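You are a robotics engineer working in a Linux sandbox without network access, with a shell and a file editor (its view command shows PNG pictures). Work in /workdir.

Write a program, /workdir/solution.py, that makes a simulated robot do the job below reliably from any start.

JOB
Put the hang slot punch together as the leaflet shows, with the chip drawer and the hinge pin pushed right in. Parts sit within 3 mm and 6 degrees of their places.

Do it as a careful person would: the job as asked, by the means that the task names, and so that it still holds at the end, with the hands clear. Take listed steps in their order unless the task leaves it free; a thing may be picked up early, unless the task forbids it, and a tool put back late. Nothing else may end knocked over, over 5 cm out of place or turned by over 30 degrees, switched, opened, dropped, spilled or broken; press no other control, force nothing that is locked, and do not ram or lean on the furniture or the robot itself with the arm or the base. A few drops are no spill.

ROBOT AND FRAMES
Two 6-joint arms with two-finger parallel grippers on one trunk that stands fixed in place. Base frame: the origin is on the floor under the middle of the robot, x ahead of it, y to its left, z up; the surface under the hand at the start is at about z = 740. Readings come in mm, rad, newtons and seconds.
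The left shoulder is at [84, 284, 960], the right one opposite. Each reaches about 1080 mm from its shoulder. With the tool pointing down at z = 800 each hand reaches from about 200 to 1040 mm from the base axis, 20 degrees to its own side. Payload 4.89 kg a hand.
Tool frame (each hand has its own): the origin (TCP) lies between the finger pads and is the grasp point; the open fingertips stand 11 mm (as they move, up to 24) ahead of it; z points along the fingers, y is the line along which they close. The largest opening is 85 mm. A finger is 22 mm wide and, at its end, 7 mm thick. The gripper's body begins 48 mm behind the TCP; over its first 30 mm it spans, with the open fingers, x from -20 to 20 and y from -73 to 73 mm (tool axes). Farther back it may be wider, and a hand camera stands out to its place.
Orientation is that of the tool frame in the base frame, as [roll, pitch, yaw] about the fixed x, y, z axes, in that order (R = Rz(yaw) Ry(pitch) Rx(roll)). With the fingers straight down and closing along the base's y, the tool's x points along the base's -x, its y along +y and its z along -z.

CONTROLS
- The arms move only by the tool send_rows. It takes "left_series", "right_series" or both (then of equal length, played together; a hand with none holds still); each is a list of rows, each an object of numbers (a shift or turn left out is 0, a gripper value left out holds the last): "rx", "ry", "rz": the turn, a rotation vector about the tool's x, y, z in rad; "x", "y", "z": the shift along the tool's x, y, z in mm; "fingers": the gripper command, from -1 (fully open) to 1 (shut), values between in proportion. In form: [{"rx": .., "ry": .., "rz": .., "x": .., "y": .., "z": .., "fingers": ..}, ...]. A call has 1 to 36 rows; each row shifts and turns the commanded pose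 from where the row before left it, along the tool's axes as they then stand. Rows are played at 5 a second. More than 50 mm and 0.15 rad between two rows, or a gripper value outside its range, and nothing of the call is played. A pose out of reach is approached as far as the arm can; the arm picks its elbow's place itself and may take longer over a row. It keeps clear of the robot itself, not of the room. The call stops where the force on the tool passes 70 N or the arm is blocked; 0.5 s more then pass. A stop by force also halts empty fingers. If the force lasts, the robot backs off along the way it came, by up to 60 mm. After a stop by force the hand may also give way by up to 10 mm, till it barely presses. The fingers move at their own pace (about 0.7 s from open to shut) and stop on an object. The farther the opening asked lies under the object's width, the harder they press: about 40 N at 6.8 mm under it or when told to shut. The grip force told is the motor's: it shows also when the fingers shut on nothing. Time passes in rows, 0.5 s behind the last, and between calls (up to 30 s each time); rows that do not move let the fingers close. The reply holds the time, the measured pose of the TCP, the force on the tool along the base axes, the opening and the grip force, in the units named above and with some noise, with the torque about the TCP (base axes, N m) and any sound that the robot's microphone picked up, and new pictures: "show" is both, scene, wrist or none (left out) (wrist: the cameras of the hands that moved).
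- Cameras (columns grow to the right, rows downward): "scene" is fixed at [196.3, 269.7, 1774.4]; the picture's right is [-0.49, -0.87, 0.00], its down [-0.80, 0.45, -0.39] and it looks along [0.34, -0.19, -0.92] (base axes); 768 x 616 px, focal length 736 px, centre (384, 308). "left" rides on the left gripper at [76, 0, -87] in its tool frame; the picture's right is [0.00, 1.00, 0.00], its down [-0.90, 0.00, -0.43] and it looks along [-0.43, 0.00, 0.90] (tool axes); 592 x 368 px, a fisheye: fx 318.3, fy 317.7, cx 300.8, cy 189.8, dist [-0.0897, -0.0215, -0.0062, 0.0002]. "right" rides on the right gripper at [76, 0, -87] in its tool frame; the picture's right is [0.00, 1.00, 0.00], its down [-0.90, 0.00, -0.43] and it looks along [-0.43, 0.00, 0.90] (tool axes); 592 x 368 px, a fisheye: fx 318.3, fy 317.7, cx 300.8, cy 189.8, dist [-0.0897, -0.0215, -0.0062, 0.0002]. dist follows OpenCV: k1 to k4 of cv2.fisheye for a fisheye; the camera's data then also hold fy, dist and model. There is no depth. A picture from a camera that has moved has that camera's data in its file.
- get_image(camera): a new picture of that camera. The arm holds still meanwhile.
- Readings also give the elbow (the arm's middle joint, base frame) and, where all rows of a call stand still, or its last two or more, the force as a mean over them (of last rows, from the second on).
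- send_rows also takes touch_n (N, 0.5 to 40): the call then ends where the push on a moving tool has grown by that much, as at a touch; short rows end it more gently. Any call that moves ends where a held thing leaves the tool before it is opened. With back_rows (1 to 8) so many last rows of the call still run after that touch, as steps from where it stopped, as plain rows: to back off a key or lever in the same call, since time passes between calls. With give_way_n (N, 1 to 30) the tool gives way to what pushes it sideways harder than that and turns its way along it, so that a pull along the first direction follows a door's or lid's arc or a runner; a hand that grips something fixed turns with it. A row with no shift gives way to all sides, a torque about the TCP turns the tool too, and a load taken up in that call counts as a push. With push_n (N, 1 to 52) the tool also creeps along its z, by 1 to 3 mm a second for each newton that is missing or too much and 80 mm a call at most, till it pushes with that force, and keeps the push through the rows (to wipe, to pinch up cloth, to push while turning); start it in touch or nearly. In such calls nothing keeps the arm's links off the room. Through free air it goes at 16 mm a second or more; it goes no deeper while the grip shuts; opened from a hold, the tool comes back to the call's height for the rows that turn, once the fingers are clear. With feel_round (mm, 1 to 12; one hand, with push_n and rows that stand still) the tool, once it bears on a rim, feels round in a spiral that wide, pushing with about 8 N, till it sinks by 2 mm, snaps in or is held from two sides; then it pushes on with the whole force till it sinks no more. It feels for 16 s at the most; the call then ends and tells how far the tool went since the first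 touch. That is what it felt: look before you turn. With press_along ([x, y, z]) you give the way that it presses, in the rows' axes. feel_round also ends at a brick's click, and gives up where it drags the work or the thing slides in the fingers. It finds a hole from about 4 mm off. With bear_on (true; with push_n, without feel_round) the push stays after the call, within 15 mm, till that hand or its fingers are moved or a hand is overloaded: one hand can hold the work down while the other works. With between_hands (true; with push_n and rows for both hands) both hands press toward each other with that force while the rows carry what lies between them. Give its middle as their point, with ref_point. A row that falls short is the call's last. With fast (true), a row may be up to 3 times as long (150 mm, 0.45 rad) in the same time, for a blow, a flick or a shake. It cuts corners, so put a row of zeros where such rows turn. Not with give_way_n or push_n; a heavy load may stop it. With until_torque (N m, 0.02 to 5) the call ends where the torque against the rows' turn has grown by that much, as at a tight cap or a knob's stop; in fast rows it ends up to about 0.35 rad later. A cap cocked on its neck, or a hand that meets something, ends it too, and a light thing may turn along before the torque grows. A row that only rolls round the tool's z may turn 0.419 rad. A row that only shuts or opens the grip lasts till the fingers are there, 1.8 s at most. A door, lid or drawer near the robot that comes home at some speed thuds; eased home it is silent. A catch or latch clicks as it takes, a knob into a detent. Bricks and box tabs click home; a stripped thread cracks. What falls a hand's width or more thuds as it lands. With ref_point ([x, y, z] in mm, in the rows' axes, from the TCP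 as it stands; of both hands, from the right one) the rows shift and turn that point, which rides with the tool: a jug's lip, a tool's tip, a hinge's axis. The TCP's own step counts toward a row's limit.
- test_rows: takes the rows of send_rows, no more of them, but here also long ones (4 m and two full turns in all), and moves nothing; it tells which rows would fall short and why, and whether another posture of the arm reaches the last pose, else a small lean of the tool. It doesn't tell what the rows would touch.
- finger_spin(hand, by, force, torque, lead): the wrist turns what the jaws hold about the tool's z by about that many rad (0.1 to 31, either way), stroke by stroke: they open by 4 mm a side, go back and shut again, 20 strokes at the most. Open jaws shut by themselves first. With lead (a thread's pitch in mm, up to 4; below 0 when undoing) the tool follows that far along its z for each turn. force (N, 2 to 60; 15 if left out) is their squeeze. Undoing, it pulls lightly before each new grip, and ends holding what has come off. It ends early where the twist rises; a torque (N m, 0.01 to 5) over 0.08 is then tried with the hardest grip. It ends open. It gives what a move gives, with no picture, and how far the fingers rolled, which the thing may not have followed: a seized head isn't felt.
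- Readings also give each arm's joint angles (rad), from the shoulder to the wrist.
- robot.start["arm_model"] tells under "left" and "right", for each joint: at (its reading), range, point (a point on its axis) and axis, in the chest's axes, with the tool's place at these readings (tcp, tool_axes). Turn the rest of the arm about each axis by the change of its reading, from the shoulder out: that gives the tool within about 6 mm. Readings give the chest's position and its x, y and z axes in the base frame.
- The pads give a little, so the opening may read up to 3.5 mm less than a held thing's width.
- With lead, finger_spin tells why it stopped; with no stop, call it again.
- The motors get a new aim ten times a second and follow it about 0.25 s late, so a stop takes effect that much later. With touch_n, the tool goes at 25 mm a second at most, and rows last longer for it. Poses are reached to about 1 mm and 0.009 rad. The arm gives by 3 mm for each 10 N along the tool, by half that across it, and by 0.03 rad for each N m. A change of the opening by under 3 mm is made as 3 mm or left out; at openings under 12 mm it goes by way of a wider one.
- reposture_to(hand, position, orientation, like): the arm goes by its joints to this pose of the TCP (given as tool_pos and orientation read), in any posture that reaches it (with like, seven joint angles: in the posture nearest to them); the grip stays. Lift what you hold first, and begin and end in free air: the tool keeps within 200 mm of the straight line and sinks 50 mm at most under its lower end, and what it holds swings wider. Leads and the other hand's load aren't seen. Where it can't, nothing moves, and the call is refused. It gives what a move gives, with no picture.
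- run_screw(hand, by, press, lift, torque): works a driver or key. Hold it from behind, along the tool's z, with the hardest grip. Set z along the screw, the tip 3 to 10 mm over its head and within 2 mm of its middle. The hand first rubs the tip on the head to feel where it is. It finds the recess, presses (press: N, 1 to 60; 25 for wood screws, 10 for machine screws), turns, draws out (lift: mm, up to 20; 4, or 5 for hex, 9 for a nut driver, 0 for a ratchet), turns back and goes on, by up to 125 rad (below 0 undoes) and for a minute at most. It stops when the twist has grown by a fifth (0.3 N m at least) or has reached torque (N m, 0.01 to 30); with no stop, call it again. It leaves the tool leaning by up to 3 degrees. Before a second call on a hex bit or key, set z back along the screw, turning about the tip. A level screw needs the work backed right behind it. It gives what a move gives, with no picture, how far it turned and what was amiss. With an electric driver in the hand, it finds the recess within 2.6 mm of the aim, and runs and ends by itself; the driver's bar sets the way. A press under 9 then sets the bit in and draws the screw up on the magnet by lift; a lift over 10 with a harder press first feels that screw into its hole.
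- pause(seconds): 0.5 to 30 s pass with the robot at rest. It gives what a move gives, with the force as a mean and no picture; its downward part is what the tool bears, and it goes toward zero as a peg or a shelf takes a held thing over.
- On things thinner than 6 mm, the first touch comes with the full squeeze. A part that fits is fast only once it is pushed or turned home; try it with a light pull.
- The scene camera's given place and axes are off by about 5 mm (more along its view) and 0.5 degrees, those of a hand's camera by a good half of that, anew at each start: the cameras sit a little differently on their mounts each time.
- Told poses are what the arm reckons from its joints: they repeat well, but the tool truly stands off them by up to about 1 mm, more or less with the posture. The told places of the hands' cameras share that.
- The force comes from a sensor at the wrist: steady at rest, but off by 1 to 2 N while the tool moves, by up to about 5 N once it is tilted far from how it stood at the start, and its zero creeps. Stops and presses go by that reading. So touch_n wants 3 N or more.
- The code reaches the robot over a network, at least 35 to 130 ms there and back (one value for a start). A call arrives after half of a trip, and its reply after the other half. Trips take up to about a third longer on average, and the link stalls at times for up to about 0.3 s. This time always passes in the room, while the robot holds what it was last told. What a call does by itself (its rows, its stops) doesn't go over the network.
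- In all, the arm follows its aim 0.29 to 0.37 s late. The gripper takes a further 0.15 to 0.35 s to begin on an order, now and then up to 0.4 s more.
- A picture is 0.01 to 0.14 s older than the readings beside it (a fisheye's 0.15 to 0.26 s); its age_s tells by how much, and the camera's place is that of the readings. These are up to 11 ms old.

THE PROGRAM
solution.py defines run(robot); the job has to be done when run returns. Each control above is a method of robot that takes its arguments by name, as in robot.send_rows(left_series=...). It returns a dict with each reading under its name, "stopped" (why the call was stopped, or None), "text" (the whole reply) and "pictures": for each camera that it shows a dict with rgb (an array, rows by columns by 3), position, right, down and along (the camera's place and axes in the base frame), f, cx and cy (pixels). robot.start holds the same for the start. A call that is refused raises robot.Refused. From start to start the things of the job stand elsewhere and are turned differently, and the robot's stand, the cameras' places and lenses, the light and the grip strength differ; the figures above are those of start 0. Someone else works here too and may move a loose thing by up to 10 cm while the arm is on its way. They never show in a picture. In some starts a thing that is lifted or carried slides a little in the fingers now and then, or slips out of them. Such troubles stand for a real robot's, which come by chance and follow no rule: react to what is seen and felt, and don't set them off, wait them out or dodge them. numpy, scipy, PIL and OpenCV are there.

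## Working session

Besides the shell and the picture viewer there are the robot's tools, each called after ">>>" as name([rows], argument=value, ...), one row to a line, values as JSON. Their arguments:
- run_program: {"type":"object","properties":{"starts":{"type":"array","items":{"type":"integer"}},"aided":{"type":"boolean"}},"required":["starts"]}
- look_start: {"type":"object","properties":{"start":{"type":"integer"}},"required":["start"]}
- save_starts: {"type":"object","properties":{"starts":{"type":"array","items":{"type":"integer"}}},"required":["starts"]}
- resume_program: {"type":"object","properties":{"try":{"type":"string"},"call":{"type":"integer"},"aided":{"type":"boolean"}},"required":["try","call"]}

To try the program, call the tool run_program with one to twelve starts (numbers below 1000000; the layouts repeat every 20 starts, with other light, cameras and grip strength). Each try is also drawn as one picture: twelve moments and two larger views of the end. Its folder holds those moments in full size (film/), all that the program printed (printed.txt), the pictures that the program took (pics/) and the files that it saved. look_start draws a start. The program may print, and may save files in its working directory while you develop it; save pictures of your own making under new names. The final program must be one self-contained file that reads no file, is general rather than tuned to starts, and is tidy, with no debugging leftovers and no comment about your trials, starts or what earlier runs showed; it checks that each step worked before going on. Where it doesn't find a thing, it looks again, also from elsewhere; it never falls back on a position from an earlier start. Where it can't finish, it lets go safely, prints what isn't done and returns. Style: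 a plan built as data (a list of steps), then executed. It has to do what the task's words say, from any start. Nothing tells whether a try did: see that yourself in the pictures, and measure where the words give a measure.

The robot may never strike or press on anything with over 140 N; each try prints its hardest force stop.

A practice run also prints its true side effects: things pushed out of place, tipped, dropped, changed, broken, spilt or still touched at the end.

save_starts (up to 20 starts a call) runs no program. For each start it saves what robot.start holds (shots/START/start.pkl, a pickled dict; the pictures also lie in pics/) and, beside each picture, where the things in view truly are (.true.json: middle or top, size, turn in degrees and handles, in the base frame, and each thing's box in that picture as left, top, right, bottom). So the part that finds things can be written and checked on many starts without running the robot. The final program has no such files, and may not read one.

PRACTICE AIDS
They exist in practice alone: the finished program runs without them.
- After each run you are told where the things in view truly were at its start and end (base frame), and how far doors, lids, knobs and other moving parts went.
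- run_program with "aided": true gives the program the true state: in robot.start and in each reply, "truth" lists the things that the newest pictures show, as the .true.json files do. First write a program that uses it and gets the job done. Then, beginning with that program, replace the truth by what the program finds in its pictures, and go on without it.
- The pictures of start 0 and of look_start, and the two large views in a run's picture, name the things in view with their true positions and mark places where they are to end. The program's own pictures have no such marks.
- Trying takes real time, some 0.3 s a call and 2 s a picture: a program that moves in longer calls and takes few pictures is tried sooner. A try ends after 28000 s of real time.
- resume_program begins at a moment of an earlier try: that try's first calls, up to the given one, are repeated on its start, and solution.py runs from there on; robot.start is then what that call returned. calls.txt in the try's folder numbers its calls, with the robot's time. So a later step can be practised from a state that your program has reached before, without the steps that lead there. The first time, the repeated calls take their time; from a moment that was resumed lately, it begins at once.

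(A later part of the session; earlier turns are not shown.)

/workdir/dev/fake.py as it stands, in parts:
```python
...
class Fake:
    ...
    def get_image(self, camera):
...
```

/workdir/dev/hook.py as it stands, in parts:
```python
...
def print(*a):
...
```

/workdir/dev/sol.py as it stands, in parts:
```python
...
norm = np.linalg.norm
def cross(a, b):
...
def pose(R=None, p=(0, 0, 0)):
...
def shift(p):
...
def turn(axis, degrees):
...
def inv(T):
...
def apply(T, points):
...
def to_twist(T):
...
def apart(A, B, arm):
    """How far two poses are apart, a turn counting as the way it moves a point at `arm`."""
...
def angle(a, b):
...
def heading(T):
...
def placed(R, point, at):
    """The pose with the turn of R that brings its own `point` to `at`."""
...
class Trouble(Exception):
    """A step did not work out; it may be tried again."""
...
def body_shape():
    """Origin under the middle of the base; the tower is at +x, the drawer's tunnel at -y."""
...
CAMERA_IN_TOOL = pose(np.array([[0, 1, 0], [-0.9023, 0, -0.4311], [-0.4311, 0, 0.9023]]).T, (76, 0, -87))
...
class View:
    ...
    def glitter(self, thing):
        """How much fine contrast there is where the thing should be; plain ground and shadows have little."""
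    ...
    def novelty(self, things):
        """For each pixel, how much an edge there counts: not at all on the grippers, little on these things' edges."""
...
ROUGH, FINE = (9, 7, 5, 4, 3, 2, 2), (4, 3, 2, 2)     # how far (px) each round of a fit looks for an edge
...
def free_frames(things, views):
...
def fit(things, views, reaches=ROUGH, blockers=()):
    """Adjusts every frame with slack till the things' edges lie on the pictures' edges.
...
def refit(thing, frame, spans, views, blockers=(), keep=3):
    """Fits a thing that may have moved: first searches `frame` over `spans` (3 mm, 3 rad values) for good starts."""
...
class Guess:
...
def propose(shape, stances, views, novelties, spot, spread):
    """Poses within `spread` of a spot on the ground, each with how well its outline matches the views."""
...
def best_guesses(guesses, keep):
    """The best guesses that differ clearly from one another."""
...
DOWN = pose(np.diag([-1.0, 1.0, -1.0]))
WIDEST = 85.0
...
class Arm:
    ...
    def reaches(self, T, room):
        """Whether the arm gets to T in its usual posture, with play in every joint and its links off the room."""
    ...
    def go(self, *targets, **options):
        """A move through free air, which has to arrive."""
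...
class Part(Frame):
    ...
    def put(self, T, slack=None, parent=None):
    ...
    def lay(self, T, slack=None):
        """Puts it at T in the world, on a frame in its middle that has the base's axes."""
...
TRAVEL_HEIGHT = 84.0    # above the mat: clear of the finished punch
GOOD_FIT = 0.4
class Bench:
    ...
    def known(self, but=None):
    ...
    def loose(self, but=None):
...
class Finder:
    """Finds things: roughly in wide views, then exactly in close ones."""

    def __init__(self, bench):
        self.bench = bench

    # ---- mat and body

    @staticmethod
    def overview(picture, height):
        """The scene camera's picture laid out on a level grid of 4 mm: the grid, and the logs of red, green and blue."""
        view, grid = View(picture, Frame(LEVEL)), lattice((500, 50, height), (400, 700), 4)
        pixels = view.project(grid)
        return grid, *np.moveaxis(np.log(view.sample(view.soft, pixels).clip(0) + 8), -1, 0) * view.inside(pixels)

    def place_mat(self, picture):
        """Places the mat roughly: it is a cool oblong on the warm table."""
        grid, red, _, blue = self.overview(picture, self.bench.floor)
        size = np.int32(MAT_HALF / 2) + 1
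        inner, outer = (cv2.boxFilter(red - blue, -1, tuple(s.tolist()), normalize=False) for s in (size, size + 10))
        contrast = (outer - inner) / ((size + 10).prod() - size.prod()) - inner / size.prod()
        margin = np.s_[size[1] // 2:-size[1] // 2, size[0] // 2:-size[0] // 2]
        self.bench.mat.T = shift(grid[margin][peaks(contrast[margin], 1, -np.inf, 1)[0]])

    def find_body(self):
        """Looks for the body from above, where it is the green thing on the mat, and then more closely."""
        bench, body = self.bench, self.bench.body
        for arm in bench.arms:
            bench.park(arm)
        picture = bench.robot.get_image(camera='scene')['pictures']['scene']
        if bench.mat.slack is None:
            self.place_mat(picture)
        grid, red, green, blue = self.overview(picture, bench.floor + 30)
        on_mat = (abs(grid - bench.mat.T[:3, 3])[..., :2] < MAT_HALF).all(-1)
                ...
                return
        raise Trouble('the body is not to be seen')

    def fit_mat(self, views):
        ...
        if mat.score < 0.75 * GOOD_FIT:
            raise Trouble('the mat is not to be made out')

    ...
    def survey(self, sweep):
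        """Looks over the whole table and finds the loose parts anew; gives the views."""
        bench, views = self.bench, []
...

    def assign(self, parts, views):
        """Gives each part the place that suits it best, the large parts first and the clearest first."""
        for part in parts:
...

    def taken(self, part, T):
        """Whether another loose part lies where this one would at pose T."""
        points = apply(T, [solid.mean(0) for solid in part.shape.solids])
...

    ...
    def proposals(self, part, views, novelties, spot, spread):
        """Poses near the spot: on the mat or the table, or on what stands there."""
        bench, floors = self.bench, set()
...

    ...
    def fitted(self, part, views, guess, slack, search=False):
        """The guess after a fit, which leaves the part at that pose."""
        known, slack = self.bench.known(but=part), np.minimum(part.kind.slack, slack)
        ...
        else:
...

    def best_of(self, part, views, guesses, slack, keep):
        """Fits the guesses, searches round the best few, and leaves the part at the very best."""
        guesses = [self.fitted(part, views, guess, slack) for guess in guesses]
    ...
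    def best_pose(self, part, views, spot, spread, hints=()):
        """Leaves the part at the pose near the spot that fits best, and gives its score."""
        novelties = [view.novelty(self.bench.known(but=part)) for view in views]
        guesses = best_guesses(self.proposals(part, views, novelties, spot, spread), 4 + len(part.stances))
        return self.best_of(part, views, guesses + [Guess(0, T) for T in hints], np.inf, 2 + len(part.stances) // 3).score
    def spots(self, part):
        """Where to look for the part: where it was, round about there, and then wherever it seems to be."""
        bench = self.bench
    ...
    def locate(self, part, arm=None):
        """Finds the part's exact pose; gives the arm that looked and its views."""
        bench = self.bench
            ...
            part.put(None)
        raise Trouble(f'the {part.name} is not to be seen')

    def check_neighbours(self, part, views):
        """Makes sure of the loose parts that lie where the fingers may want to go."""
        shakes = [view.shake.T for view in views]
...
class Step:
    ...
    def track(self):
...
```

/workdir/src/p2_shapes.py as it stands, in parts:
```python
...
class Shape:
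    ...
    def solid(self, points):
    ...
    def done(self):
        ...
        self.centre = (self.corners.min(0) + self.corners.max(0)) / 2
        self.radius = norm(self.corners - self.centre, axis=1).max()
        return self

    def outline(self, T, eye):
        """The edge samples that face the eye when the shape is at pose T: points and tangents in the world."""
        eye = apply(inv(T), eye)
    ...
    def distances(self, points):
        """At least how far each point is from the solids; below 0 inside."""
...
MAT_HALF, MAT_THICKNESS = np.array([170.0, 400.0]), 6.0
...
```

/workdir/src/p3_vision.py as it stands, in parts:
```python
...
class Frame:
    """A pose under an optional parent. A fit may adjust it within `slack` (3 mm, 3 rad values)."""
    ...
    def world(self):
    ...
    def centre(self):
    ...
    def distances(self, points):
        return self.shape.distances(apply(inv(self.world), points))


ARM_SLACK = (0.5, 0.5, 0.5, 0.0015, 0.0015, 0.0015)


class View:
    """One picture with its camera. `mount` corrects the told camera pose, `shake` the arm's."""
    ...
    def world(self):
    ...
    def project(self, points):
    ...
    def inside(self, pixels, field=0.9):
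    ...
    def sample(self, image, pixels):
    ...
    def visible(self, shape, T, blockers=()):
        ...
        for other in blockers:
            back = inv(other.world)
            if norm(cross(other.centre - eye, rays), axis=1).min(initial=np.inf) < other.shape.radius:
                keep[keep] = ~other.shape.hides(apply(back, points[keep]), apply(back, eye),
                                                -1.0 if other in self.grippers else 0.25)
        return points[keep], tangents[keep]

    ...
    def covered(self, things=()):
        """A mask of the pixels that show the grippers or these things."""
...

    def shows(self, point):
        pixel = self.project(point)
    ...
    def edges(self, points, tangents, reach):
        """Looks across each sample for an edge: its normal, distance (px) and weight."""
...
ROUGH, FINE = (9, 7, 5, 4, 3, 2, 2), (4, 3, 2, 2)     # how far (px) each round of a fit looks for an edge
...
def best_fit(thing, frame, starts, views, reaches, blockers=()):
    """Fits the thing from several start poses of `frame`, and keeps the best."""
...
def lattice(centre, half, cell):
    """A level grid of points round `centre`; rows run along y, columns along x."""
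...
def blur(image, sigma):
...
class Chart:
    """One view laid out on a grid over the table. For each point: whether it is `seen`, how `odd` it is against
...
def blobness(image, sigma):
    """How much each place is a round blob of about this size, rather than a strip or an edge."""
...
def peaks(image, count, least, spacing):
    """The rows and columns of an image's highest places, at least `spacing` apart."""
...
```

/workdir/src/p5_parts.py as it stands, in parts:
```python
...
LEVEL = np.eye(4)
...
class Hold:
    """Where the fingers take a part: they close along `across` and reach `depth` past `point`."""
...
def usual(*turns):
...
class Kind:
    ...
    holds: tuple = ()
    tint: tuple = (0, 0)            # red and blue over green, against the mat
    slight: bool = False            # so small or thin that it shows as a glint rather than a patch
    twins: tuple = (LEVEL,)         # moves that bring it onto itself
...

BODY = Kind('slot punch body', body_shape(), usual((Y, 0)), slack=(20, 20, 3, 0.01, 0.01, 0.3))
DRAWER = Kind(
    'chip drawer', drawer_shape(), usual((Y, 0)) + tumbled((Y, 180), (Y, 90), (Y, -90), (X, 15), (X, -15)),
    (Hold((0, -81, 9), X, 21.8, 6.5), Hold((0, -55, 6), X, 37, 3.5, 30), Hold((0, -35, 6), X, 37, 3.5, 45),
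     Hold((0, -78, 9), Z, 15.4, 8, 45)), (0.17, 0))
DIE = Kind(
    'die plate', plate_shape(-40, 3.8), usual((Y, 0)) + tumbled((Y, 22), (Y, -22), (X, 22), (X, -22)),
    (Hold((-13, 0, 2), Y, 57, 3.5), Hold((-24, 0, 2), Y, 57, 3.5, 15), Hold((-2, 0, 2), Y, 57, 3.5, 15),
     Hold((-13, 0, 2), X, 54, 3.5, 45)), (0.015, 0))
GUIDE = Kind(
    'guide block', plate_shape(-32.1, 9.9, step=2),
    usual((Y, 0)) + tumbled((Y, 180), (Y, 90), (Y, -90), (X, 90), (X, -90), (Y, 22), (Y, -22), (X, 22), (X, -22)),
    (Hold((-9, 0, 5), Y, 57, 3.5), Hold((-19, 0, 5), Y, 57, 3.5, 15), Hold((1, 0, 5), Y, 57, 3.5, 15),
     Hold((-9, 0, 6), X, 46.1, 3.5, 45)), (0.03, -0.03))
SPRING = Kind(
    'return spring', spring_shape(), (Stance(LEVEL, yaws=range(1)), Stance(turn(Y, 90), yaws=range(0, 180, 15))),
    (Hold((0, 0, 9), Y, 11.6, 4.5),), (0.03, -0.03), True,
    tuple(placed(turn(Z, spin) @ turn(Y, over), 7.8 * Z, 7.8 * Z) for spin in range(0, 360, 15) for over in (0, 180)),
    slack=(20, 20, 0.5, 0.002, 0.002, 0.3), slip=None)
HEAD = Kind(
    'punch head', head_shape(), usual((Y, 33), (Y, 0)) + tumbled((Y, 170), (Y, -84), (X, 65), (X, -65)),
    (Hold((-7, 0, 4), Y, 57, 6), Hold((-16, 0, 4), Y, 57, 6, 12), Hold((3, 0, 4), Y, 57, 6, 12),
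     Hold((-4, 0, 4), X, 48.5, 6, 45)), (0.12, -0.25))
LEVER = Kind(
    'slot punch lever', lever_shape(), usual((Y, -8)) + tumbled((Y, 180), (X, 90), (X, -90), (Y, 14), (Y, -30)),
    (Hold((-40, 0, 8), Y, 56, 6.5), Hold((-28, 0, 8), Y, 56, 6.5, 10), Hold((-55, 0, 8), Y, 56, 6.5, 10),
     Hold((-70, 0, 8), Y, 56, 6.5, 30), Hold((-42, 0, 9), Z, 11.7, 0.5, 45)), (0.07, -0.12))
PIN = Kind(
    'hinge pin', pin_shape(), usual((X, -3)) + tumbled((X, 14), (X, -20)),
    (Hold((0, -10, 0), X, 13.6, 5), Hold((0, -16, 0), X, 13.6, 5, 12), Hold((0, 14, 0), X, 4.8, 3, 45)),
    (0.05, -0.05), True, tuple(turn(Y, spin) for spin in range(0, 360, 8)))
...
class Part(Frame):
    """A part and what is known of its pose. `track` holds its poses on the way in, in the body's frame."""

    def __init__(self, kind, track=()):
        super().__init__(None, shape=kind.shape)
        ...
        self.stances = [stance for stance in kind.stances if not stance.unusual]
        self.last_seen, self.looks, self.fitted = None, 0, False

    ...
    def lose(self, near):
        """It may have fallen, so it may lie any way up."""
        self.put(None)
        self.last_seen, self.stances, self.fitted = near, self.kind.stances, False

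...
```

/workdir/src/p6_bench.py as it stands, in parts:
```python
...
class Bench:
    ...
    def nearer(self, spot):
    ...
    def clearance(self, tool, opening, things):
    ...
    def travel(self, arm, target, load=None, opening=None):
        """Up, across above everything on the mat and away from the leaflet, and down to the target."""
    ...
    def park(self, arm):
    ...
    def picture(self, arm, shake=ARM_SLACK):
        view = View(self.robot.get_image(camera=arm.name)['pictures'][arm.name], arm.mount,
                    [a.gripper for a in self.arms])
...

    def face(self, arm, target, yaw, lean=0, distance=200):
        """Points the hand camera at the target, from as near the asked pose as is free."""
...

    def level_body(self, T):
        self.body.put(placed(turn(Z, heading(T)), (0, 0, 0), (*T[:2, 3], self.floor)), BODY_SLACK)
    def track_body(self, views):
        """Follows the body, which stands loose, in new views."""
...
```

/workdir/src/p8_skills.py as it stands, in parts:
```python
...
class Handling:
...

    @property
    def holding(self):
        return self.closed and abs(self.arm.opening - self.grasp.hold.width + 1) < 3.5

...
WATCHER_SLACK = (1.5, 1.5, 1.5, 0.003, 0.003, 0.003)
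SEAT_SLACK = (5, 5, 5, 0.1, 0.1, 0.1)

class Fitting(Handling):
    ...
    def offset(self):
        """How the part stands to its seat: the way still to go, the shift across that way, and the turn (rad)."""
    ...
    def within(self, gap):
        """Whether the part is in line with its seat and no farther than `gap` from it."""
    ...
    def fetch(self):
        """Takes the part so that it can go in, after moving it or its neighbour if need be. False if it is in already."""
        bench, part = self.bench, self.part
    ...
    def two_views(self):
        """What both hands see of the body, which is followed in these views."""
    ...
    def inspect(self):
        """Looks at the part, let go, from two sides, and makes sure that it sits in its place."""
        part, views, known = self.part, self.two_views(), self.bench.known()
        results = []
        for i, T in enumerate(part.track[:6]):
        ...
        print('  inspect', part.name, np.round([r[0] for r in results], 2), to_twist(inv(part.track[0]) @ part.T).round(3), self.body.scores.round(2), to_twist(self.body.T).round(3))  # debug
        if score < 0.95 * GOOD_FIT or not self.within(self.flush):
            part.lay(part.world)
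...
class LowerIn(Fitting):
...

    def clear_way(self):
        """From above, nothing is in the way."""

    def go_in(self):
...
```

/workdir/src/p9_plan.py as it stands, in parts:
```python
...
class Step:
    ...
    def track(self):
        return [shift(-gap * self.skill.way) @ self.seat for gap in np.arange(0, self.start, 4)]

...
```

```bash
cd /workdir && rm -rf src_old3 && cp -r src src_old3 && cat > src/p7_search.py <<'E'
# ------------------------------------------------------------------------------ finding parts

CELL = 2.0              # of the maps in which parts stand out from mat and table
ROUGH_SLACK = (20, 20, 0.7, 0.04, 0.04, 0.3)
WIRE_SPARKLE = 0.03     # bare wire sparkles at least this much
CLOSE_YAWS = ((-50, 50), (-75, 15), (-15, 75))
SWEEPS = (              # wide views of each half of the table: x and y on the mat, the hand's yaw and lean
    ((-90, 30, 0, 15), (0, 60, 90, 15), (0, 230, 90, 15), (0, 400, 90, 15)),
    ((-60, 90, 0, 15), (80, 110, 0, 5), (80, 350, 0, 5), (-70, 370, 0, 15)))


class Search:
    """Looks for one part in given views, among the things that are known."""

    def __init__(self, bench, part, views):
        self.bench, self.part, self.views = bench, part, views
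        self.known = bench.known(but=part)
        self.fixed = [bench.room] + [thing for thing in self.known if thing not in bench.loose()]

    @cached_property
    def novelties(self):
        return [view.novelty(self.known) for view in self.views]

    def proposals(self, spot, spread):
        """Poses near the spot: on the mat or the table, or on what stands there."""
        bench, shape, floors = self.bench, self.part.shape, set()
        for thing in (bench.room, *self.known):
            for corners in (apply(thing.world, solid) for solid in thing.shape.solids):
                if norm(spot[:2] - spot[:2].clip(corners.min(0)[:2], corners.max(0)[:2])) < 0.7 * shape.radius:
                    floors.add(round(corners[:, 2].max()))
        deep_on_mat = (abs(apply(inv(bench.mat.T), spot)[:2]) < MAT_HALF - 0.5 * shape.radius).all()
        floors = [z for z in floors if bench.floor - (3 if deep_on_mat else 9) < z < bench.floor + TRAVEL_HEIGHT]
        guesses = [guess for z in floors for guess in
                   propose(shape, self.part.stances, self.views, self.novelties, np.r_[spot[:2], z], spread)]
        return [replace(guess, score=guess.score * self.plausible(guess.T, 4))
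                for guess in sorted(guesses, key=lambda g: -g.score)[:90]]

    def plausible(self, T, tolerance):
        """1 if the part rests on something at pose T; less the more it floats, or sinks into something."""
        shape = self.part.shape
        points = apply(T, np.vstack([shape.points[::3], shape.corners]))
        floats = min(thing.distances(points).min() for thing in (self.bench.room, *self.known))
        sinks = max(max(-thing.distances(points).min(), (shape.cores - thing.distances(apply(T, shape.middles))).max())
                    for thing in self.fixed)
        return max(0.3, 1 - 0.12 * max(0, floats - tolerance, sinks - tolerance))

    def rating(self):
        """How well the views bear out the part where a fit has just left it."""
        part = self.part
        score = (part.score + part.scores.min()) / 2
        if part.kind.slight:
            score *= min(1, min(view.glitter(part) for view in self.views) / 0.045)
        return score

    def fitted(self, guess, slack, search=False):
        """The guess after a fit, which leaves the part at that pose."""
        part, slack = self.part, np.minimum(self.part.kind.slack, slack)
        for view in self.views:
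            view.shake.T = view.shake.prior
        part.lay(guess.T, slack)
        if search:
            spans = np.minimum(slack, (*[0.3 * part.shape.radius] * 2, 9, 0.15, 0.15, 0.1))
            refit(part, part.parent, spans, self.views, self.known)
        else:
            fit([part], self.views, (7, 5) + FINE if part.shape.radius > 20 else FINE, self.known)
        return Guess(self.rating() * self.plausible(part.world, 2) - 0.03 * guess.unusual, part.world, guess.unusual)

    def best_of(self, guesses, slack, keep):
        """Fits the guesses, searches round the best few, and leaves the part at the very best."""
        guesses = [self.fitted(guess, slack) for guess in guesses]
        guesses += [self.fitted(guess, slack, search=True)
                    for guess in best_guesses(guesses, keep) if guess.score > 0.6 * GOOD_FIT]
        return self.fitted(best_guesses(guesses, 1)[0], slack)

    def near(self, spot, spread, hints=()):
        """Leaves the part at the pose near the spot that fits best."""
        count = len(self.part.stances)
        guesses = best_guesses(self.proposals(spot, spread), 4 + count) + [Guess(0, T) for T in hints]
        return self.best_of(guesses, np.inf, 2 + count // 3)

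    def on_track(self, places):
        """Leaves the part where it fits best at these places of its way into the body."""
        part, body, guesses = self.part, self.bench.body, []
        frames = free_frames([body], self.views)
        fresh = [frame.T for frame in frames]
        for T, play in places:
            for frame, was in zip(frames, fresh):
                frame.T = was
            part.put(T, play, body)
            fit([part, body], self.views, (5,) + FINE, self.known)
            guesses.append((self.rating() - 0.06 * (T is not part.track[0][0]), part.T, [f.T for f in frames]))
        score, T, poses = max(guesses, key=lambda guess: guess[0])
        print('  track', part.name, np.round([g[0] for g in guesses], 2), to_twist(inv(part.track[0][0]) @ T).round(3))  # debug
        for frame, best in zip(frames, poses):
            frame.T = best
        part.put(T, None, body)
        return Guess(score, part.world)
E
python3 - <<'E'
import re
p='/workdir/src/p2_shapes.py'; s=open(p).read()
s=s.replace("""        self.radius = norm(self.corners - self.centre, axis=1).max()
        return self
""","""        self.radius = norm(self.corners - self.centre, axis=1).max()
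        self.middles = np.array([solid.mean(0) for solid in self.solids])
        self.cores = -self.distances(self.middles)
        return self
""")
open(p,'w').write(s)
E
sed -n '/^class Finder/,$p' src_old3/p7_search.py > tmp/finder_old.py; grep -n "inspect\|track" runs/010_start*/debug.txt | cut -c1-190 | head -50
```

```text
runs/010_start20/debug.txt:71:[81]   inspect chip drawer [0.76 0.3  0.24 0.12 0.17 0.1 ] [ 0.168  0.037 -0.857  0.005 -0.002  0.002] [0.75 0.72] [575.25   95.429 746.008   0.      0.     -0.
runs/010_start20/debug.txt:83:[110]   inspect die plate [0.8  0.43 0.17 0.21 0.22 0.13] [ 0.009 -0.124 -0.835 -0.013 -0.003  0.001] [0.77 0.73] [572.847  93.481 746.026  -0.     -0.     -0.0
runs/010_start20/debug.txt:93:[137]   inspect guide block [0.77 0.51 0.2  0.16 0.11 0.18] [ 0.1   -0.016 -0.013  0.005 -0.015 -0.001] [0.74 0.7 ] [572.088  93.464 746.052   0.      0.     -0
runs/010_start20/debug.txt:103:[164]   inspect return spring [0.58 0.37 0.32 0.27 0.26 0.18] [ 0.093  0.049  0.461  0.016 -0.025 -0.001] [0.7  0.71] [573.637  93.076 746.001   0.      0.    
runs/010_start20/debug.txt:113:[192]   inspect return spring [0.51 0.35 0.3  0.2  0.19 0.1 ] [ 0.208 -0.028 -0.234 -0.017 -0.026 -0.003] [0.77 0.7 ] [573.294  92.798 746.024   0.     -0.    
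runs/010_start20/debug.txt:123:[220]   inspect punch head [0.74 0.19 0.19] [-0.024 -0.076 -0.588  0.001 -0.015  0.001] [0.73 0.71] [574.625  93.785 745.996   0.      0.      0.008]
runs/010_start20/debug.txt:135:[250]   inspect slot punch lever [0.79 0.2  0.27 0.18 0.16 0.1 ] [ 0.031  0.198 -1.282  0.001 -0.006 -0.009] [0.82 0.71] [572.771  92.883 746.017  -0.     -0. 
runs/010_start20/debug.txt:149:[295]   inspect hinge pin [0.76 0.42 0.28 0.2  0.18 0.1 ] [ 0.275  0.413 -1.205 -0.031  0.001 -0.018] [0.73 0.66] [575.164 104.731 745.995   0.      0.      0.
runs/010_start20/debug.txt:151:[299]   inspect chip drawer [0.76 0.28 0.2  0.1  0.12 0.09] [ 0.192 -0.044 -4.43  -0.058 -0.025 -0.002] [0.79 0.7 ] [574.635 101.899 746.01    0.     -0.      
runs/010_start23/debug.txt:72:[80]   inspect chip drawer [0.78 0.27 0.21 0.09 0.15 0.06] [ 0.062 -0.038 -1.923  0.001  0.006  0.003] [0.74 0.7 ] [573.879 -16.282 746.017   0.      0.      0.
runs/010_start23/debug.txt:102:[138]   inspect die plate [0.78 0.5  0.32 0.23 0.16 0.17] [ 0.007 -0.029 -0.202 -0.007  0.002 -0.003] [0.73 0.64] [577.731 -13.208 746.03   -0.      0.      0.
runs/010_start23/debug.txt:115:[166]   inspect guide block [0.8  0.46 0.2  0.13 0.17 0.17] [-0.065 -0.071 -0.063  0.003 -0.007 -0.001] [0.69 0.69] [577.704 -16.591 745.995   0.     -0.      
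runs/010_start23/debug.txt:125:[193]   inspect return spring [0.57 0.34 0.33 0.26 0.23 0.18] [ 0.114 -0.031  0.234 -0.006  0.007  0.001] [0.71 0.68] [576.96  -16.699 746.017   0.      0.    
runs/010_start23/debug.txt:135:[220]   inspect return spring [0.49 0.33 0.23 0.21 0.24 0.14] [ 0.118  0.042 -1.715 -0.015  0.015  0.001] [0.75 0.68] [575.967 -16.4   746.     -0.      0.    
runs/010_start23/debug.txt:145:[247]   inspect punch head [0.76 0.34 0.18] [-0.013 -0.029  0.186  0.001 -0.007 -0.001] [0.74 0.7 ] [578.616 -16.555 745.995   0.      0.     -0.013]
runs/010_start23/debug.txt:155:[275]   inspect slot punch lever [0.79 0.35 0.34 0.25 0.11 0.06] [ 0.062  0.074 -0.364  0.001 -0.012 -0.001] [0.67 0.68] [575.33  -16.855 745.992   0.      0. 
runs/010_start23/debug.txt:169:[316]   inspect hinge pin [0.83 0.35 0.28 0.2  0.15 0.14] [ 0.368  0.589 -3.142 -0.061  0.001 -0.022] [0.7  0.64] [575.916 -11.23  745.978   0.      0.      0.
runs/010_start27/debug.txt:72:[77]   inspect chip drawer [0.72 0.23 0.21 0.12 0.14 0.09] [ 0.091 -0.042 -1.148  0.004  0.01   0.005] [0.68 0.69] [573.531  45.149 746.003  -0.      0.     -0.
runs/010_start27/debug.txt:82:[102]   inspect die plate [0.79 0.51 0.22 0.21 0.17 0.14] [-0.007  0.039 -0.769 -0.015 -0.001  0.001] [0.8  0.65] [573.808  44.832 745.982  -0.     -0.     -0.0
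runs/010_start27/debug.txt:92:[129]   inspect guide block [0.71 0.36 0.17 0.16 0.12 0.15] [ 0.089 -0.116 -0.186  0.009 -0.005 -0.   ] [0.69 0.57] [575.238  45.214 745.998  -0.     -0.     -0
runs/010_start27/debug.txt:119:[199]   inspect return spring [0.46 0.27 0.2  0.16 0.13 0.08] [-0.08   0.064 -2.104  0.015  0.109  0.003] [0.73 0.58] [573.896  44.005 745.999  -0.     -0.    
runs/010_start27/debug.txt:129:[224]   inspect return spring [0.52 0.4  0.24 0.23 0.15 0.04] [ 0.2    0.068 -1.343  0.    -0.012  0.001] [0.7  0.61] [574.702  44.768 746.      0.      0.    
runs/010_start27/debug.txt:139:[251]   inspect punch head [0.77 0.34 0.21] [ 0.122  0.094 -0.242 -0.004 -0.024 -0.001] [0.74 0.65] [574.566  44.048 746.006  -0.     -0.      0.013]
runs/010_start27/debug.txt:161:[299]   inspect slot punch lever [0.82 0.67 0.34 0.33 0.25 0.19] [-0.116  0.037  0.116  0.002 -0.008 -0.   ] [0.69 0.76] [572.694  43.939 746.025   0.     -0. 
runs/010_start27/debug.txt:175:[342]   inspect hinge pin [0.79 0.39 0.32 0.22 0.17 0.13] [-0.035 -0.122 -2.099  0.044  0.002  0.006] [0.63 0.69] [573.486  50.32  746.002  -0.     -0.      0.
runs/010_start27/debug.txt:177:[346]   inspect chip drawer [0.74 0.21 0.19 0.1  0.13 0.07] [ 0.193 -0.103 -5.28  -0.068 -0.028 -0.002] [0.6  0.76] [574.303  49.233 745.97   -0.     -0.      
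runs/010_start27/debug.txt:212:[439]   inspect chip drawer [0.65 0.28 0.23 0.12 0.17 0.08] [ 0.148 -0.071 -3.877 -0.055 -0.02   0.004] [0.55 0.64] [574.735  40.124 745.969  -0.      0.      
runs/010_start36/debug.txt:160:[157]   inspect chip drawer [0.64 0.27 0.22 0.1  0.17 0.1 ] [0.314 0.024 1.359 0.015 0.002 0.002] [0.67 0.65] [573.119  -4.512 746.044   0.      0.      0.015]
runs/010_start36/debug.txt:172:[187]   inspect die plate [0.73 0.4  0.23 0.23 0.22 0.2 ] [-0.031  0.058 -2.147 -0.007  0.012  0.   ] [0.71 0.62] [577.613  -3.637 745.976  -0.     -0.     -0.
runs/010_start36/debug.txt:184:[217]   inspect guide block [0.71 0.34 0.14 0.14 0.14 0.17] [ 0.168  0.022 -0.867  0.007 -0.007  0.001] [0.69 0.59] [573.721  -6.452 746.059   0.      0.     -
runs/010_start36/debug.txt:230:[311]   inspect return spring [0.46 0.29 0.27 0.21 0.21 0.13] [ 0.266 -0.012 -1.546 -0.024 -0.067 -0.002] [0.68 0.62] [574.97   -6.186 746.008  -0.      0.    
runs/010_start36/debug.txt:254:[358]   inspect return spring [0.52 0.36 0.26 0.14 0.07 0.02] [ 0.114 -0.075  0.803  0.005 -0.048  0.005] [0.64 0.61] [575.164  -5.391 746.016   0.     -0.    
runs/010_start36/debug.txt:264:[387]   inspect punch head [0.74 0.32 0.16] [-0.113 -0.03  -0.76   0.002 -0.019  0.001] [0.66 0.63] [575.031  -5.712 746.059   0.     -0.     -0.011]
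runs/010_start36/debug.txt:274:[413]   inspect slot punch lever [0.77 0.52 0.26 0.39 0.13 0.15] [ 0.039 -0.032 -0.571  0.    -0.001  0.001] [0.71 0.71] [572.979  -4.599 746.017  -0.     -0. 
runs/010_start36/debug.txt:288:[455]   inspect hinge pin [0.75 0.5  0.22 0.17 0.18 0.14] [ 0.191  0.394 -1.596 -0.025 -0.001 -0.013] [0.62 0.57] [573.569   3.836 746.021   0.     -0.      0.
runs/010_start36/debug.txt:290:[459]   inspect chip drawer [0.65 0.3  0.19 0.13 0.16 0.06] [ 0.147 -0.109 -3.511 -0.057 -0.021 -0.001] [0.64 0.69] [575.528   2.599 745.991  -0.     -0.      
```

```bash
cd /workdir && cat >> src/p7_search.py <<'E'


class Survey:
    """Wide views of the table, in which the parts that are not known stand out."""

    def __init__(self, bench, views):
        self.bench, self.views, self.known = bench, views, bench.known()
        self.grid = lattice(apply(bench.mat.T, (0, 0, 0)), (188, 590), CELL)

    @cached_property
    def charts(self):
        beyond = (abs(apply(inv(self.bench.mat.T), self.grid)[..., :2]) - MAT_HALF).max(-1)
        return [Chart(view, self.grid, (beyond < -4, beyond > 7), self.known) for view in self.views]

    def guesses(self, part):
        """Poses that the part may have, the best first. Places where it was looked for in vain count less."""
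        found = self.patches(part) if part.kind.tint else self.glints(part)
        for guess in found:
            guess.score *= 0.7 ** sum(norm((apply(guess.T, part.shape.centre) - spot)[:2]) < 12 for spot in part.not_at)
        return best_guesses(found, 5)

    def glints(self, part):
        """Where something sparkles from every side."""
        total, count = 0, 0
        for view in self.views:
            pixels = view.project(self.grid + part.shape.centre)
            seen = view.inside(pixels, 0.8) & (view.sample(view.covered(self.known), pixels) == 0)
            total += seen * np.log(view.sample(blur(view.sparkle(self.known), 2), pixels).clip(1e-4))
            count += seen
        sparkle = (count > 0) * np.exp(total / np.maximum(count, 1))
        return [Guess(GOOD_FIT * sparkle[place] / WIRE_SPARKLE, shift(self.grid[place]))
                for place in peaks(sparkle, 8, WIRE_SPARKLE / 2, part.shape.radius)]

    def patches(self, part):
        """Where something of the part's size and tint stands out, with the part fitted to it."""
        kind, radius, grid, found = part.kind, part.shape.radius, self.grid, []
        seen = sum(chart.seen for chart in self.charts)
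        share = sum(chart.odd * np.exp(-((chart.tint - kind.tint) ** 2).sum(2) / 0.07 ** 2)
                    * (chart.busy if kind.slight else 1) for chart in self.charts) / np.maximum(seen, 1)
        sigma, spread = (2.2, radius + 2) if kind.slight else (radius / CELL / 2.3, 10 + 0.35 * radius)
        blobs = blobness(np.float32(share), sigma)
        for place in peaks(blobs, 8 if kind.slight else 4, 0.2 * blobs.max() + 0.002, 2.5 * sigma):
            spot = grid[place]
            views = sorted(self.views, key=lambda view: angle(spot - view.world[:3, 3], view.world[:3, 2]))
            search = Search(self.bench, part, [view for view in views if view.shows(spot)][:2] or views[:1])
            guess = search.best_of(best_guesses(search.proposals(spot, spread), 5), ROUGH_SLACK, 0 if kind.slight else 2)
            inner = np.vstack([(solid + 2 * solid.mean(0)) / 3 for solid in part.shape.solids])
            i, j = np.round((apply(guess.T, inner) - grid[0, 0])[:, :2] / CELL).astype(int).T
            under = j.clip(0, len(grid) - 1), i.clip(0, len(grid[0]) - 1)
            cover = share[under].sum() / max(1, (seen[under] > 0).sum())
            print('      ', part.name, spot.round(), round(float(blobs[place]), 3), apply(guess.T, part.shape.centre).round(), round(guess.score, 2), 'cover', round(float(cover), 2))  # debug
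            found.append(replace(guess, score=guess.score * min(1, 0.5 + 1.5 * cover)))
        part.put(None)
        return found


class Finder:
    """Takes the cameras round to find things: roughly in wide views, then exactly in close ones."""

    def __init__(self, bench):
        self.bench = bench

    # ---- mat and body

    @staticmethod
    def overview(picture, height):
        """The scene camera's picture laid out on a level grid of 4 mm: the grid, and the logs of its colours."""
        view, grid = View(picture, Frame(LEVEL)), lattice((500, 50, height), (400, 700), 4)
        pixels = view.project(grid)
        return grid, *np.moveaxis(np.log(view.sample(view.soft, pixels).clip(0) + 8), -1, 0) * view.inside(pixels)

    def place_mat(self, picture):
        """Places the mat roughly: it is a cool oblong on the warm table."""
        grid, red, _, blue = self.overview(picture, self.bench.floor)
        usual_warmth = np.percentile((red - blue)[red > 0], (15, 85))
        warmth = np.float32((red > 0) * ((red - blue).clip(*usual_warmth) - usual_warmth.mean()))
        size = np.int32(MAT_HALF / 2) + 1
        inner, outer = (cv2.boxFilter(warmth, -1, tuple(s.tolist()), normalize=False) for s in (size, size + 10))
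        contrast = (outer - inner) / ((size + 10).prod() - size.prod()) - inner / size.prod()
        margin = np.s_[size[1] // 2:-size[1] // 2, size[0] // 2:-size[0] // 2]
        self.bench.mat.T = shift(grid[margin][peaks(contrast[margin], 1, -np.inf, 1)[0]])

    def scene(self):
        """A picture from above, with both arms drawn back."""
        for arm in self.bench.arms:
            self.bench.park(arm)
        return self.bench.robot.get_image(camera='scene')['pictures']['scene']

    def find_body(self):
        """Looks for the body from above, where it is the green thing on the mat, and then more closely."""
        bench, body = self.bench, self.bench.body
        grid, red, green, blue = self.overview(self.scene(), bench.floor + 30)
        on_mat = (abs(grid - bench.mat.T[:3, 3])[..., :2] < MAT_HALF).all(-1)
        greenness = np.minimum(*(green - other - np.median((green - other)[on_mat]) for other in (red, blue)))
        spot = grid[peaks(blur(np.float32(on_mat * greenness.clip(0, 0.25) ** 2), 8), 1, -1, 1)[0]] - 30 * Z
        for arm, yaw in ((bench.left, 0), (bench.right, 45), (bench.left, -45)):
            bench.level_body(shift(spot))
            bench.park(bench.other(arm))
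            view = bench.look(arm, spot, yaw, 10, 290)
            guesses = propose(body.shape, body.stances, [view], [view.novelty(())], spot, 80)
            body.slack = (20, 20, 8, 0.02, 0.02, 0.3)
            score = best_fit(body, body, [guess.T for guess in best_guesses(guesses, 6)], [view], ROUGH)
            bench.level_body(body.T)
            print('body', spot, to_twist(body.T).round(3), round(score, 2))  # debug
            if score > GOOD_FIT:
                bench.body_known = True
                return
        raise Trouble('the body is not to be seen')

    def fit_mat(self, views):
        mat = self.bench.mat
        mat.prior, mat.slack = mat.T, (20, 20, 0.3, 0.001, 0.001, 0.02)
        refit(mat, mat, (30, 30, 0, 0, 0, 0.01), views, self.bench.known())
        print('mat', to_twist(mat.T).round(3), mat.scores.round(2))  # debug
        if mat.score < 0.75 * GOOD_FIT:
            mat.T = mat.prior
            raise Trouble('the mat is not to be made out')

    # ---- loose parts

    def survey(self, sweep):
        """Looks over the whole table and finds the loose parts anew; gives the views."""
        bench, views = self.bench, []
        for arm in bench.arms[::-1]:
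            bench.park(bench.other(arm))
            views += [bench.look(arm, apply(bench.mat.T, (x, arm.side * y, 0)), -arm.side * yaw, lean, 310)
                      for x, y, yaw, lean in sweep]
        self.fit_mat(views)
        self.assign([part for part in bench.parts if not part.fitted], views)
        return views

    def assign(self, parts, views):
        """Gives each part the place that suits it best, the large parts first and the clearest first."""
        for part in parts:
            part.put(None)
        for kinds in ((DRAWER, DIE, GUIDE, HEAD, LEVER), (PIN,), (SPRING,)):
            survey, group = Survey(self.bench, views), [part for part in parts if part.kind in kinds]
            guesses = {kind: survey.guesses(part) for kind, part in {part.kind: part for part in group}.items()}
            pairs = [(guess, part) for part in group for guess in guesses[part.kind]]
            for guess, part in sorted(pairs, key=lambda pair: -pair[0].score):
                print('   ', part.name, apply(guess.T, part.shape.centre).round(), round(guess.score, 2), 'taken' if self.taken(part, guess.T) else '') if guess.score > 0.3 else 0  # debug
                if part.T is None and guess.score > 0.75 * GOOD_FIT and not self.taken(part, guess.T):
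                    part.lay(guess.T)

    def taken(self, part, T):
        """Whether another loose part lies where this one would at pose T."""
        return any(other.distances(apply(T, part.shape.middles)).min() < 3 for other in self.bench.loose(but=part)
                   if part.kind.slight or not other.kind.slight)

    def likely(self, part, views):
        """Where the part seems to be in wide views: scores and spots, the best first."""
        part.put(None)
        guesses = Survey(self.bench, views).guesses(part)
        print('   likely', [(apply(g.T, part.shape.centre).round().tolist(), round(float(g.score), 2)) for g in guesses])  # debug
        return [(guess.score, apply(guess.T, part.shape.centre)) for guess in guesses
                if guess.score > 0.5 * GOOD_FIT and not self.taken(part, guess.T)]

    def spots(self, part):
        """Where to look for the part: where it was, round about there, and then wherever it seems to be."""
        bench = self.bench
        if part.T is not None:
            part.last_seen = part.centre
            yield part.last_seen
        if part.last_seen is not None:
            spot = np.r_[part.last_seen[:2], bench.floor]
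            arm = bench.nearer(spot)
            bench.park(bench.other(arm))
            likely = self.likely(part, [bench.look(arm, spot, yaw, 10, 310) for yaw in (45, -45)])[:3]
            yield from (place for score, place in likely if score > GOOD_FIT)
            if bench.body.distances([spot + 10 * Z])[0] < 50:
                yield apply(bench.body.T @ part.track[0][0], part.shape.centre)
            yield from (place for score, place in likely[:2] if score < GOOD_FIT)
        part.stances = part.kind.stances
        for sweep in SWEEPS[::-1]:
            yield from (place for _, place in self.likely(part, self.survey(sweep))[:3])
            yield from apply(bench.body.T, [(-32, 0, 25), (45, 0, 55), (5, 35, 25), (5, -35, 25)])

    def locate(self, part, arm=None):
        """Finds the part's exact pose; gives the arm that looked and its views."""
        bench = self.bench
        for count, spot in enumerate(self.spots(part)):
            looker = arm or bench.nearer(spot)
            bench.park(bench.other(looker))
            views = [bench.look(looker, spot, yaw, -5, 180, past=[bench.body])
                     for yaw in CLOSE_YAWS[part.looks % len(CLOSE_YAWS)]]
            part.looks += 1
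            score = self.best_pose(part, views, spot)
            print('found', part.name, part.centre.round(1), part.world[2, :3].round(3), round(heading(part.world)), part.scores.round(2), round(score, 2))  # debug
            if score > max(GOOD_FIT, 0.51 - 0.015 * count) and not self.taken(part, part.world):
                self.check_neighbours(part, views)
                return looker, views
            part.put(None)
            part.not_at.append(spot)
        raise Trouble(f'the {part.name} is not to be seen')

    def best_pose(self, part, views, spot):
        """Leaves the part at the pose near the spot that fits best, and gives its score.

        A part that is on its way into the body is half hidden, so such a pose has a head start."""
        body, search = self.bench.body, Search(self.bench, part, views)
        places = [(T, play) for T, play in part.track if norm(apply(body.T @ T, part.shape.centre) - spot) < 45]
        entered = Guess(-1, LEVEL)
        if places:
            part.put(None)
            self.bench.track_body(views)
            entered = search.on_track(places)
        free = search.near(spot, 22)
        if entered.score + 0.1 > free.score:
            part.lay(entered.T, (1, 1, 1, 0.01, 0.01, 0.01))
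            return entered.score + 0.05
        return free.score

    def check_neighbours(self, part, views):
        """Makes sure of the loose parts that lie where the fingers may want to go."""
        shakes = [view.shake.T for view in views]
        for other in self.bench.loose(but=part):
            was, spot = other.world, other.centre
            if part.distances(apply(was, other.shape.points)).min() < 35 and all(view.shows(spot) for view in views):
                score = Search(self.bench, other, views).near(spot, 12, [was]).score
                print('   neighbour', other.name, spot.round(1), other.centre.round(1), round(score, 2))  # debug
                if score < 0.7 * GOOD_FIT:
                    other.lose(spot)
                elif score < 1.2 * GOOD_FIT or self.taken(other, other.world):
                    other.lay(was)
        for view, shake in zip(views, shakes):
            view.shake.T = shake


E
python3 - <<'E'
def sub(p,a,b,n=1):
    s=open(p).read(); assert s.count(a)>=1,(p,a); assert n==0 or s.count(a)==n,(p,a,s.count(a)); open(p,'w').write(s.replace(a,b))
p='/workdir/src/p3_vision.py'
sub(p,'''    def shows(self, point):''','''    def sparkle(self, things):
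        """For each pixel, how much fine contrast there is in every direction at once, off these things' edges."""
        grey = np.log(self.soft + 8).mean(2)
        free = cv2.erode(np.float32(self.novelty(things) > 0.9), np.ones((3, 3), np.uint8))
        gx, gy = (free * cv2.Sobel(grey, cv2.CV_32F, *d) / 8 for d in ((1, 0), (0, 1)))
        xx, yy, xy = (blur(product, 1.6) for product in (gx * gx, gy * gy, gx * gy))
        return np.sqrt(np.maximum((xx + yy) / 2 - np.hypot((xx - yy) / 2, xy), 0))

    def shows(self, point):''')
p='/workdir/src/p5_parts.py'
sub(p,"(Hold((0, 0, 9), Y, 11.6, 4.5),), (0.03, -0.03), True,","(Hold((0, 0, 9), Y, 11.6, 4.5),), None, True,")
sub(p,"# red and blue over green, against the mat","# red and blue over green, against the mat; None for bare wire")
sub(p,"    slight: bool = False            # so small or thin that it shows as a glint rather than a patch","    slight: bool = False            # so small or thin that any clutter may look like it")
sub(p,'''    """A part and what is known of its pose. `track` holds its poses on the way in, in the body's frame."""''',
'''    """A part and what is known of its pose.

    `track` holds its poses on the way into the body, the seat first, each with the play that it has there."""''')
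sub(p,"self.last_seen, self.looks, self.fitted = None, 0, False","self.last_seen, self.not_at, self.looks, self.fitted = None, [], 0, False")
sub(p,"self.last_seen, self.stances, self.fitted = near, self.kind.stances, False","self.last_seen, self.not_at, self.stances, self.fitted = near, [], self.kind.stances, False")
sub(p,"BODY = Kind('slot punch body', body_shape(), usual((Y, 0)), slack=(20, 20, 3, 0.01, 0.01, 0.3))","BODY = Kind('slot punch body', body_shape(), usual((Y, 0)))")
p='/workdir/src/p9_plan.py'
sub(p,"return [shift(-gap * self.skill.way) @ self.seat for gap in np.arange(0, self.start, 4)]","return [(shift(-gap * self.skill.way) @ self.seat, self.skill.play(gap)) for gap in range(0, self.start, 4)]")
p='/workdir/src/p8_skills.py'
sub(p,'''    def clear_way(self):
        """From above, nothing is in the way."""
''','''    @staticmethod
    def play(gap):
        """How much the part may shift and tilt when it is let go `gap` before its seat."""
        return LOOSE_PLAY

    def clear_way(self):
        """From above, nothing is in the way."""
''')
sub(p,'''    @property
    def only_arm(self):
''','''    @staticmethod
    def play(gap):
        """The deeper the part is in, the less it can shift and tilt."""
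        return np.minimum(np.multiply((0.3, 4, 0.3, 0.002, 0.002, 0.002), 1 + (gap / 14) ** 2), LOOSE_PLAY)

    @property
    def only_arm(self):
''')
sub(p,"SEAT_SLACK = (5, 5, 5, 0.1, 0.1, 0.1)","LOOSE_PLAY = (5, 5, 5, 0.1, 0.1, 0.1)")
s=open(p).read(); a=s.index("        part, views, known = self.part, self.two_views(), self.bench.known()\n        results = []"); b=s.index("        if score < 0.95 * GOOD_FIT or not self.within(self.flush):")
s=s[:a]+'''        part = self.part
        score = Search(self.bench, part, self.two_views()).on_track(part.track[:6]).score
        print('  inspect', part.name, round(score, 2), part.scores.round(2), np.round(self.offset(), 3), self.body.scores.round(2), to_twist(self.body.T).round(3))  # debug
'''+s[b:]
open(p,'w').write(s)
p='/workdir/src/p6_bench.py'
s=open(p).read(); a=s.index("    def face("); b=s.index("    def level_body")
s=s[:a]+'''    def face(self, arm, target, yaw, lean, distance, past=()):
        """Points the hand camera at the target, from as near the asked pose as is free and sees past these things."""
        ways = []
        for more, share, veer in itertools.product((0, 30, 60, 100, 150), (1, 0.6, 0), (0, 20, -20, 45, -45, 90, -90)):
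            R = turn(Z, yaw + veer) @ DOWN @ turn(Y, lean * share)
            tool = placed(R, apply(CAMERA_IN_TOOL, (distance + more) * Z), target)
            sight = [target, (tool @ CAMERA_IN_TOOL)[:3, 3]]
            hidden = any(thing.shape.hides(*np.split(apply(inv(thing.world), sight), 2), -7)[0] for thing in past)
            ways.append((more + 150 * (1 - share) + 1.5 * abs(veer) + 200 * hidden, tool))
        for _, tool in sorted(ways, key=lambda way: way[0]):
            if (self.clearance(tool, WIDEST, [self.room, self.body]) > 15 and arm.reaches(tool, self.room)
                    and self.clearance(tool, WIDEST, [self.other(arm).gripper]) > 35):
                if apart(tool, arm.aim, 100) > 8:
                    self.travel(arm, tool, opening=WIDEST)
                return
        raise Trouble(f'the {arm.name} camera cannot get a view')

    def look(self, arm, *where, past=()):
        self.face(arm, *where, past)
        return self.picture(arm)

'''+s[b:]
s=s.replace('''            sight = [target, (tool @ CAMERA_IN_TOOL)[:3, 3]]
            hidden = any(thing.shape.hides(*np.split(apply(inv(thing.world), sight), 2), -7)[0] for thing in past)
''','''            hidden = any(thing.hides([target], (tool @ CAMERA_IN_TOOL)[:3, 3], -7)[0] for thing in past)
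''')
open(p,'w').write(s)
p='/workdir/src/p3_vision.py'
sub(p,'''        return self.shape.distances(apply(inv(self.world), points))

''','''        return self.shape.distances(apply(inv(self.world), points))

    def hides(self, points, eye, shrink):
        back = inv(self.world)
        return self.shape.hides(apply(back, points), apply(back, eye), shrink)

''')
sub(p,'''            back = inv(other.world)
            if norm(cross(other.centre - eye, rays), axis=1).min(initial=np.inf) < other.shape.radius:
                keep[keep] = ~other.shape.hides(apply(back, points[keep]), apply(back, eye),
                                                -1.0 if other in self.grippers else 0.25)
''','''            if norm(cross(other.centre - eye, rays), axis=1).min(initial=np.inf) < other.shape.radius:
                keep[keep] = ~other.hides(points[keep], eye, -1.0 if other in self.grippers else 0.25)
''')
E
cat > dev/sub.py <<'E'
def sub(p,a,b,n=1):
    p=p if '/' in p else __import__('glob').glob(f'/workdir/src/{p}*.py')[0]
    s=open(p).read(); assert s.count(a)>=1,(p,a); assert n==0 or s.count(a)==n,(p,a,s.count(a)); open(p,'w').write(s.replace(a,b))
def between(p,a,b,new):
    p=__import__('glob').glob(f'/workdir/src/{p}*.py')[0]
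    s=open(p).read(); i=s.index(a); j=s.index(b,i) if b else len(s); open(p,'w').write(s[:i]+new+s[j:])
E
python3 dev/build.py && python3 dev/names.py | head -20
```

```text
undefined set()
attrs never set {'default_rng', 'Refused', 'uniform', 'equations', 'normal', 'stride_tricks', 'sliding_window_view', 'get_image', 'send_rows'}
unused set() attrs unread set()
long lines [908, 1250, 1465, 1645, 1657, 1790, 1824, 1922]
```

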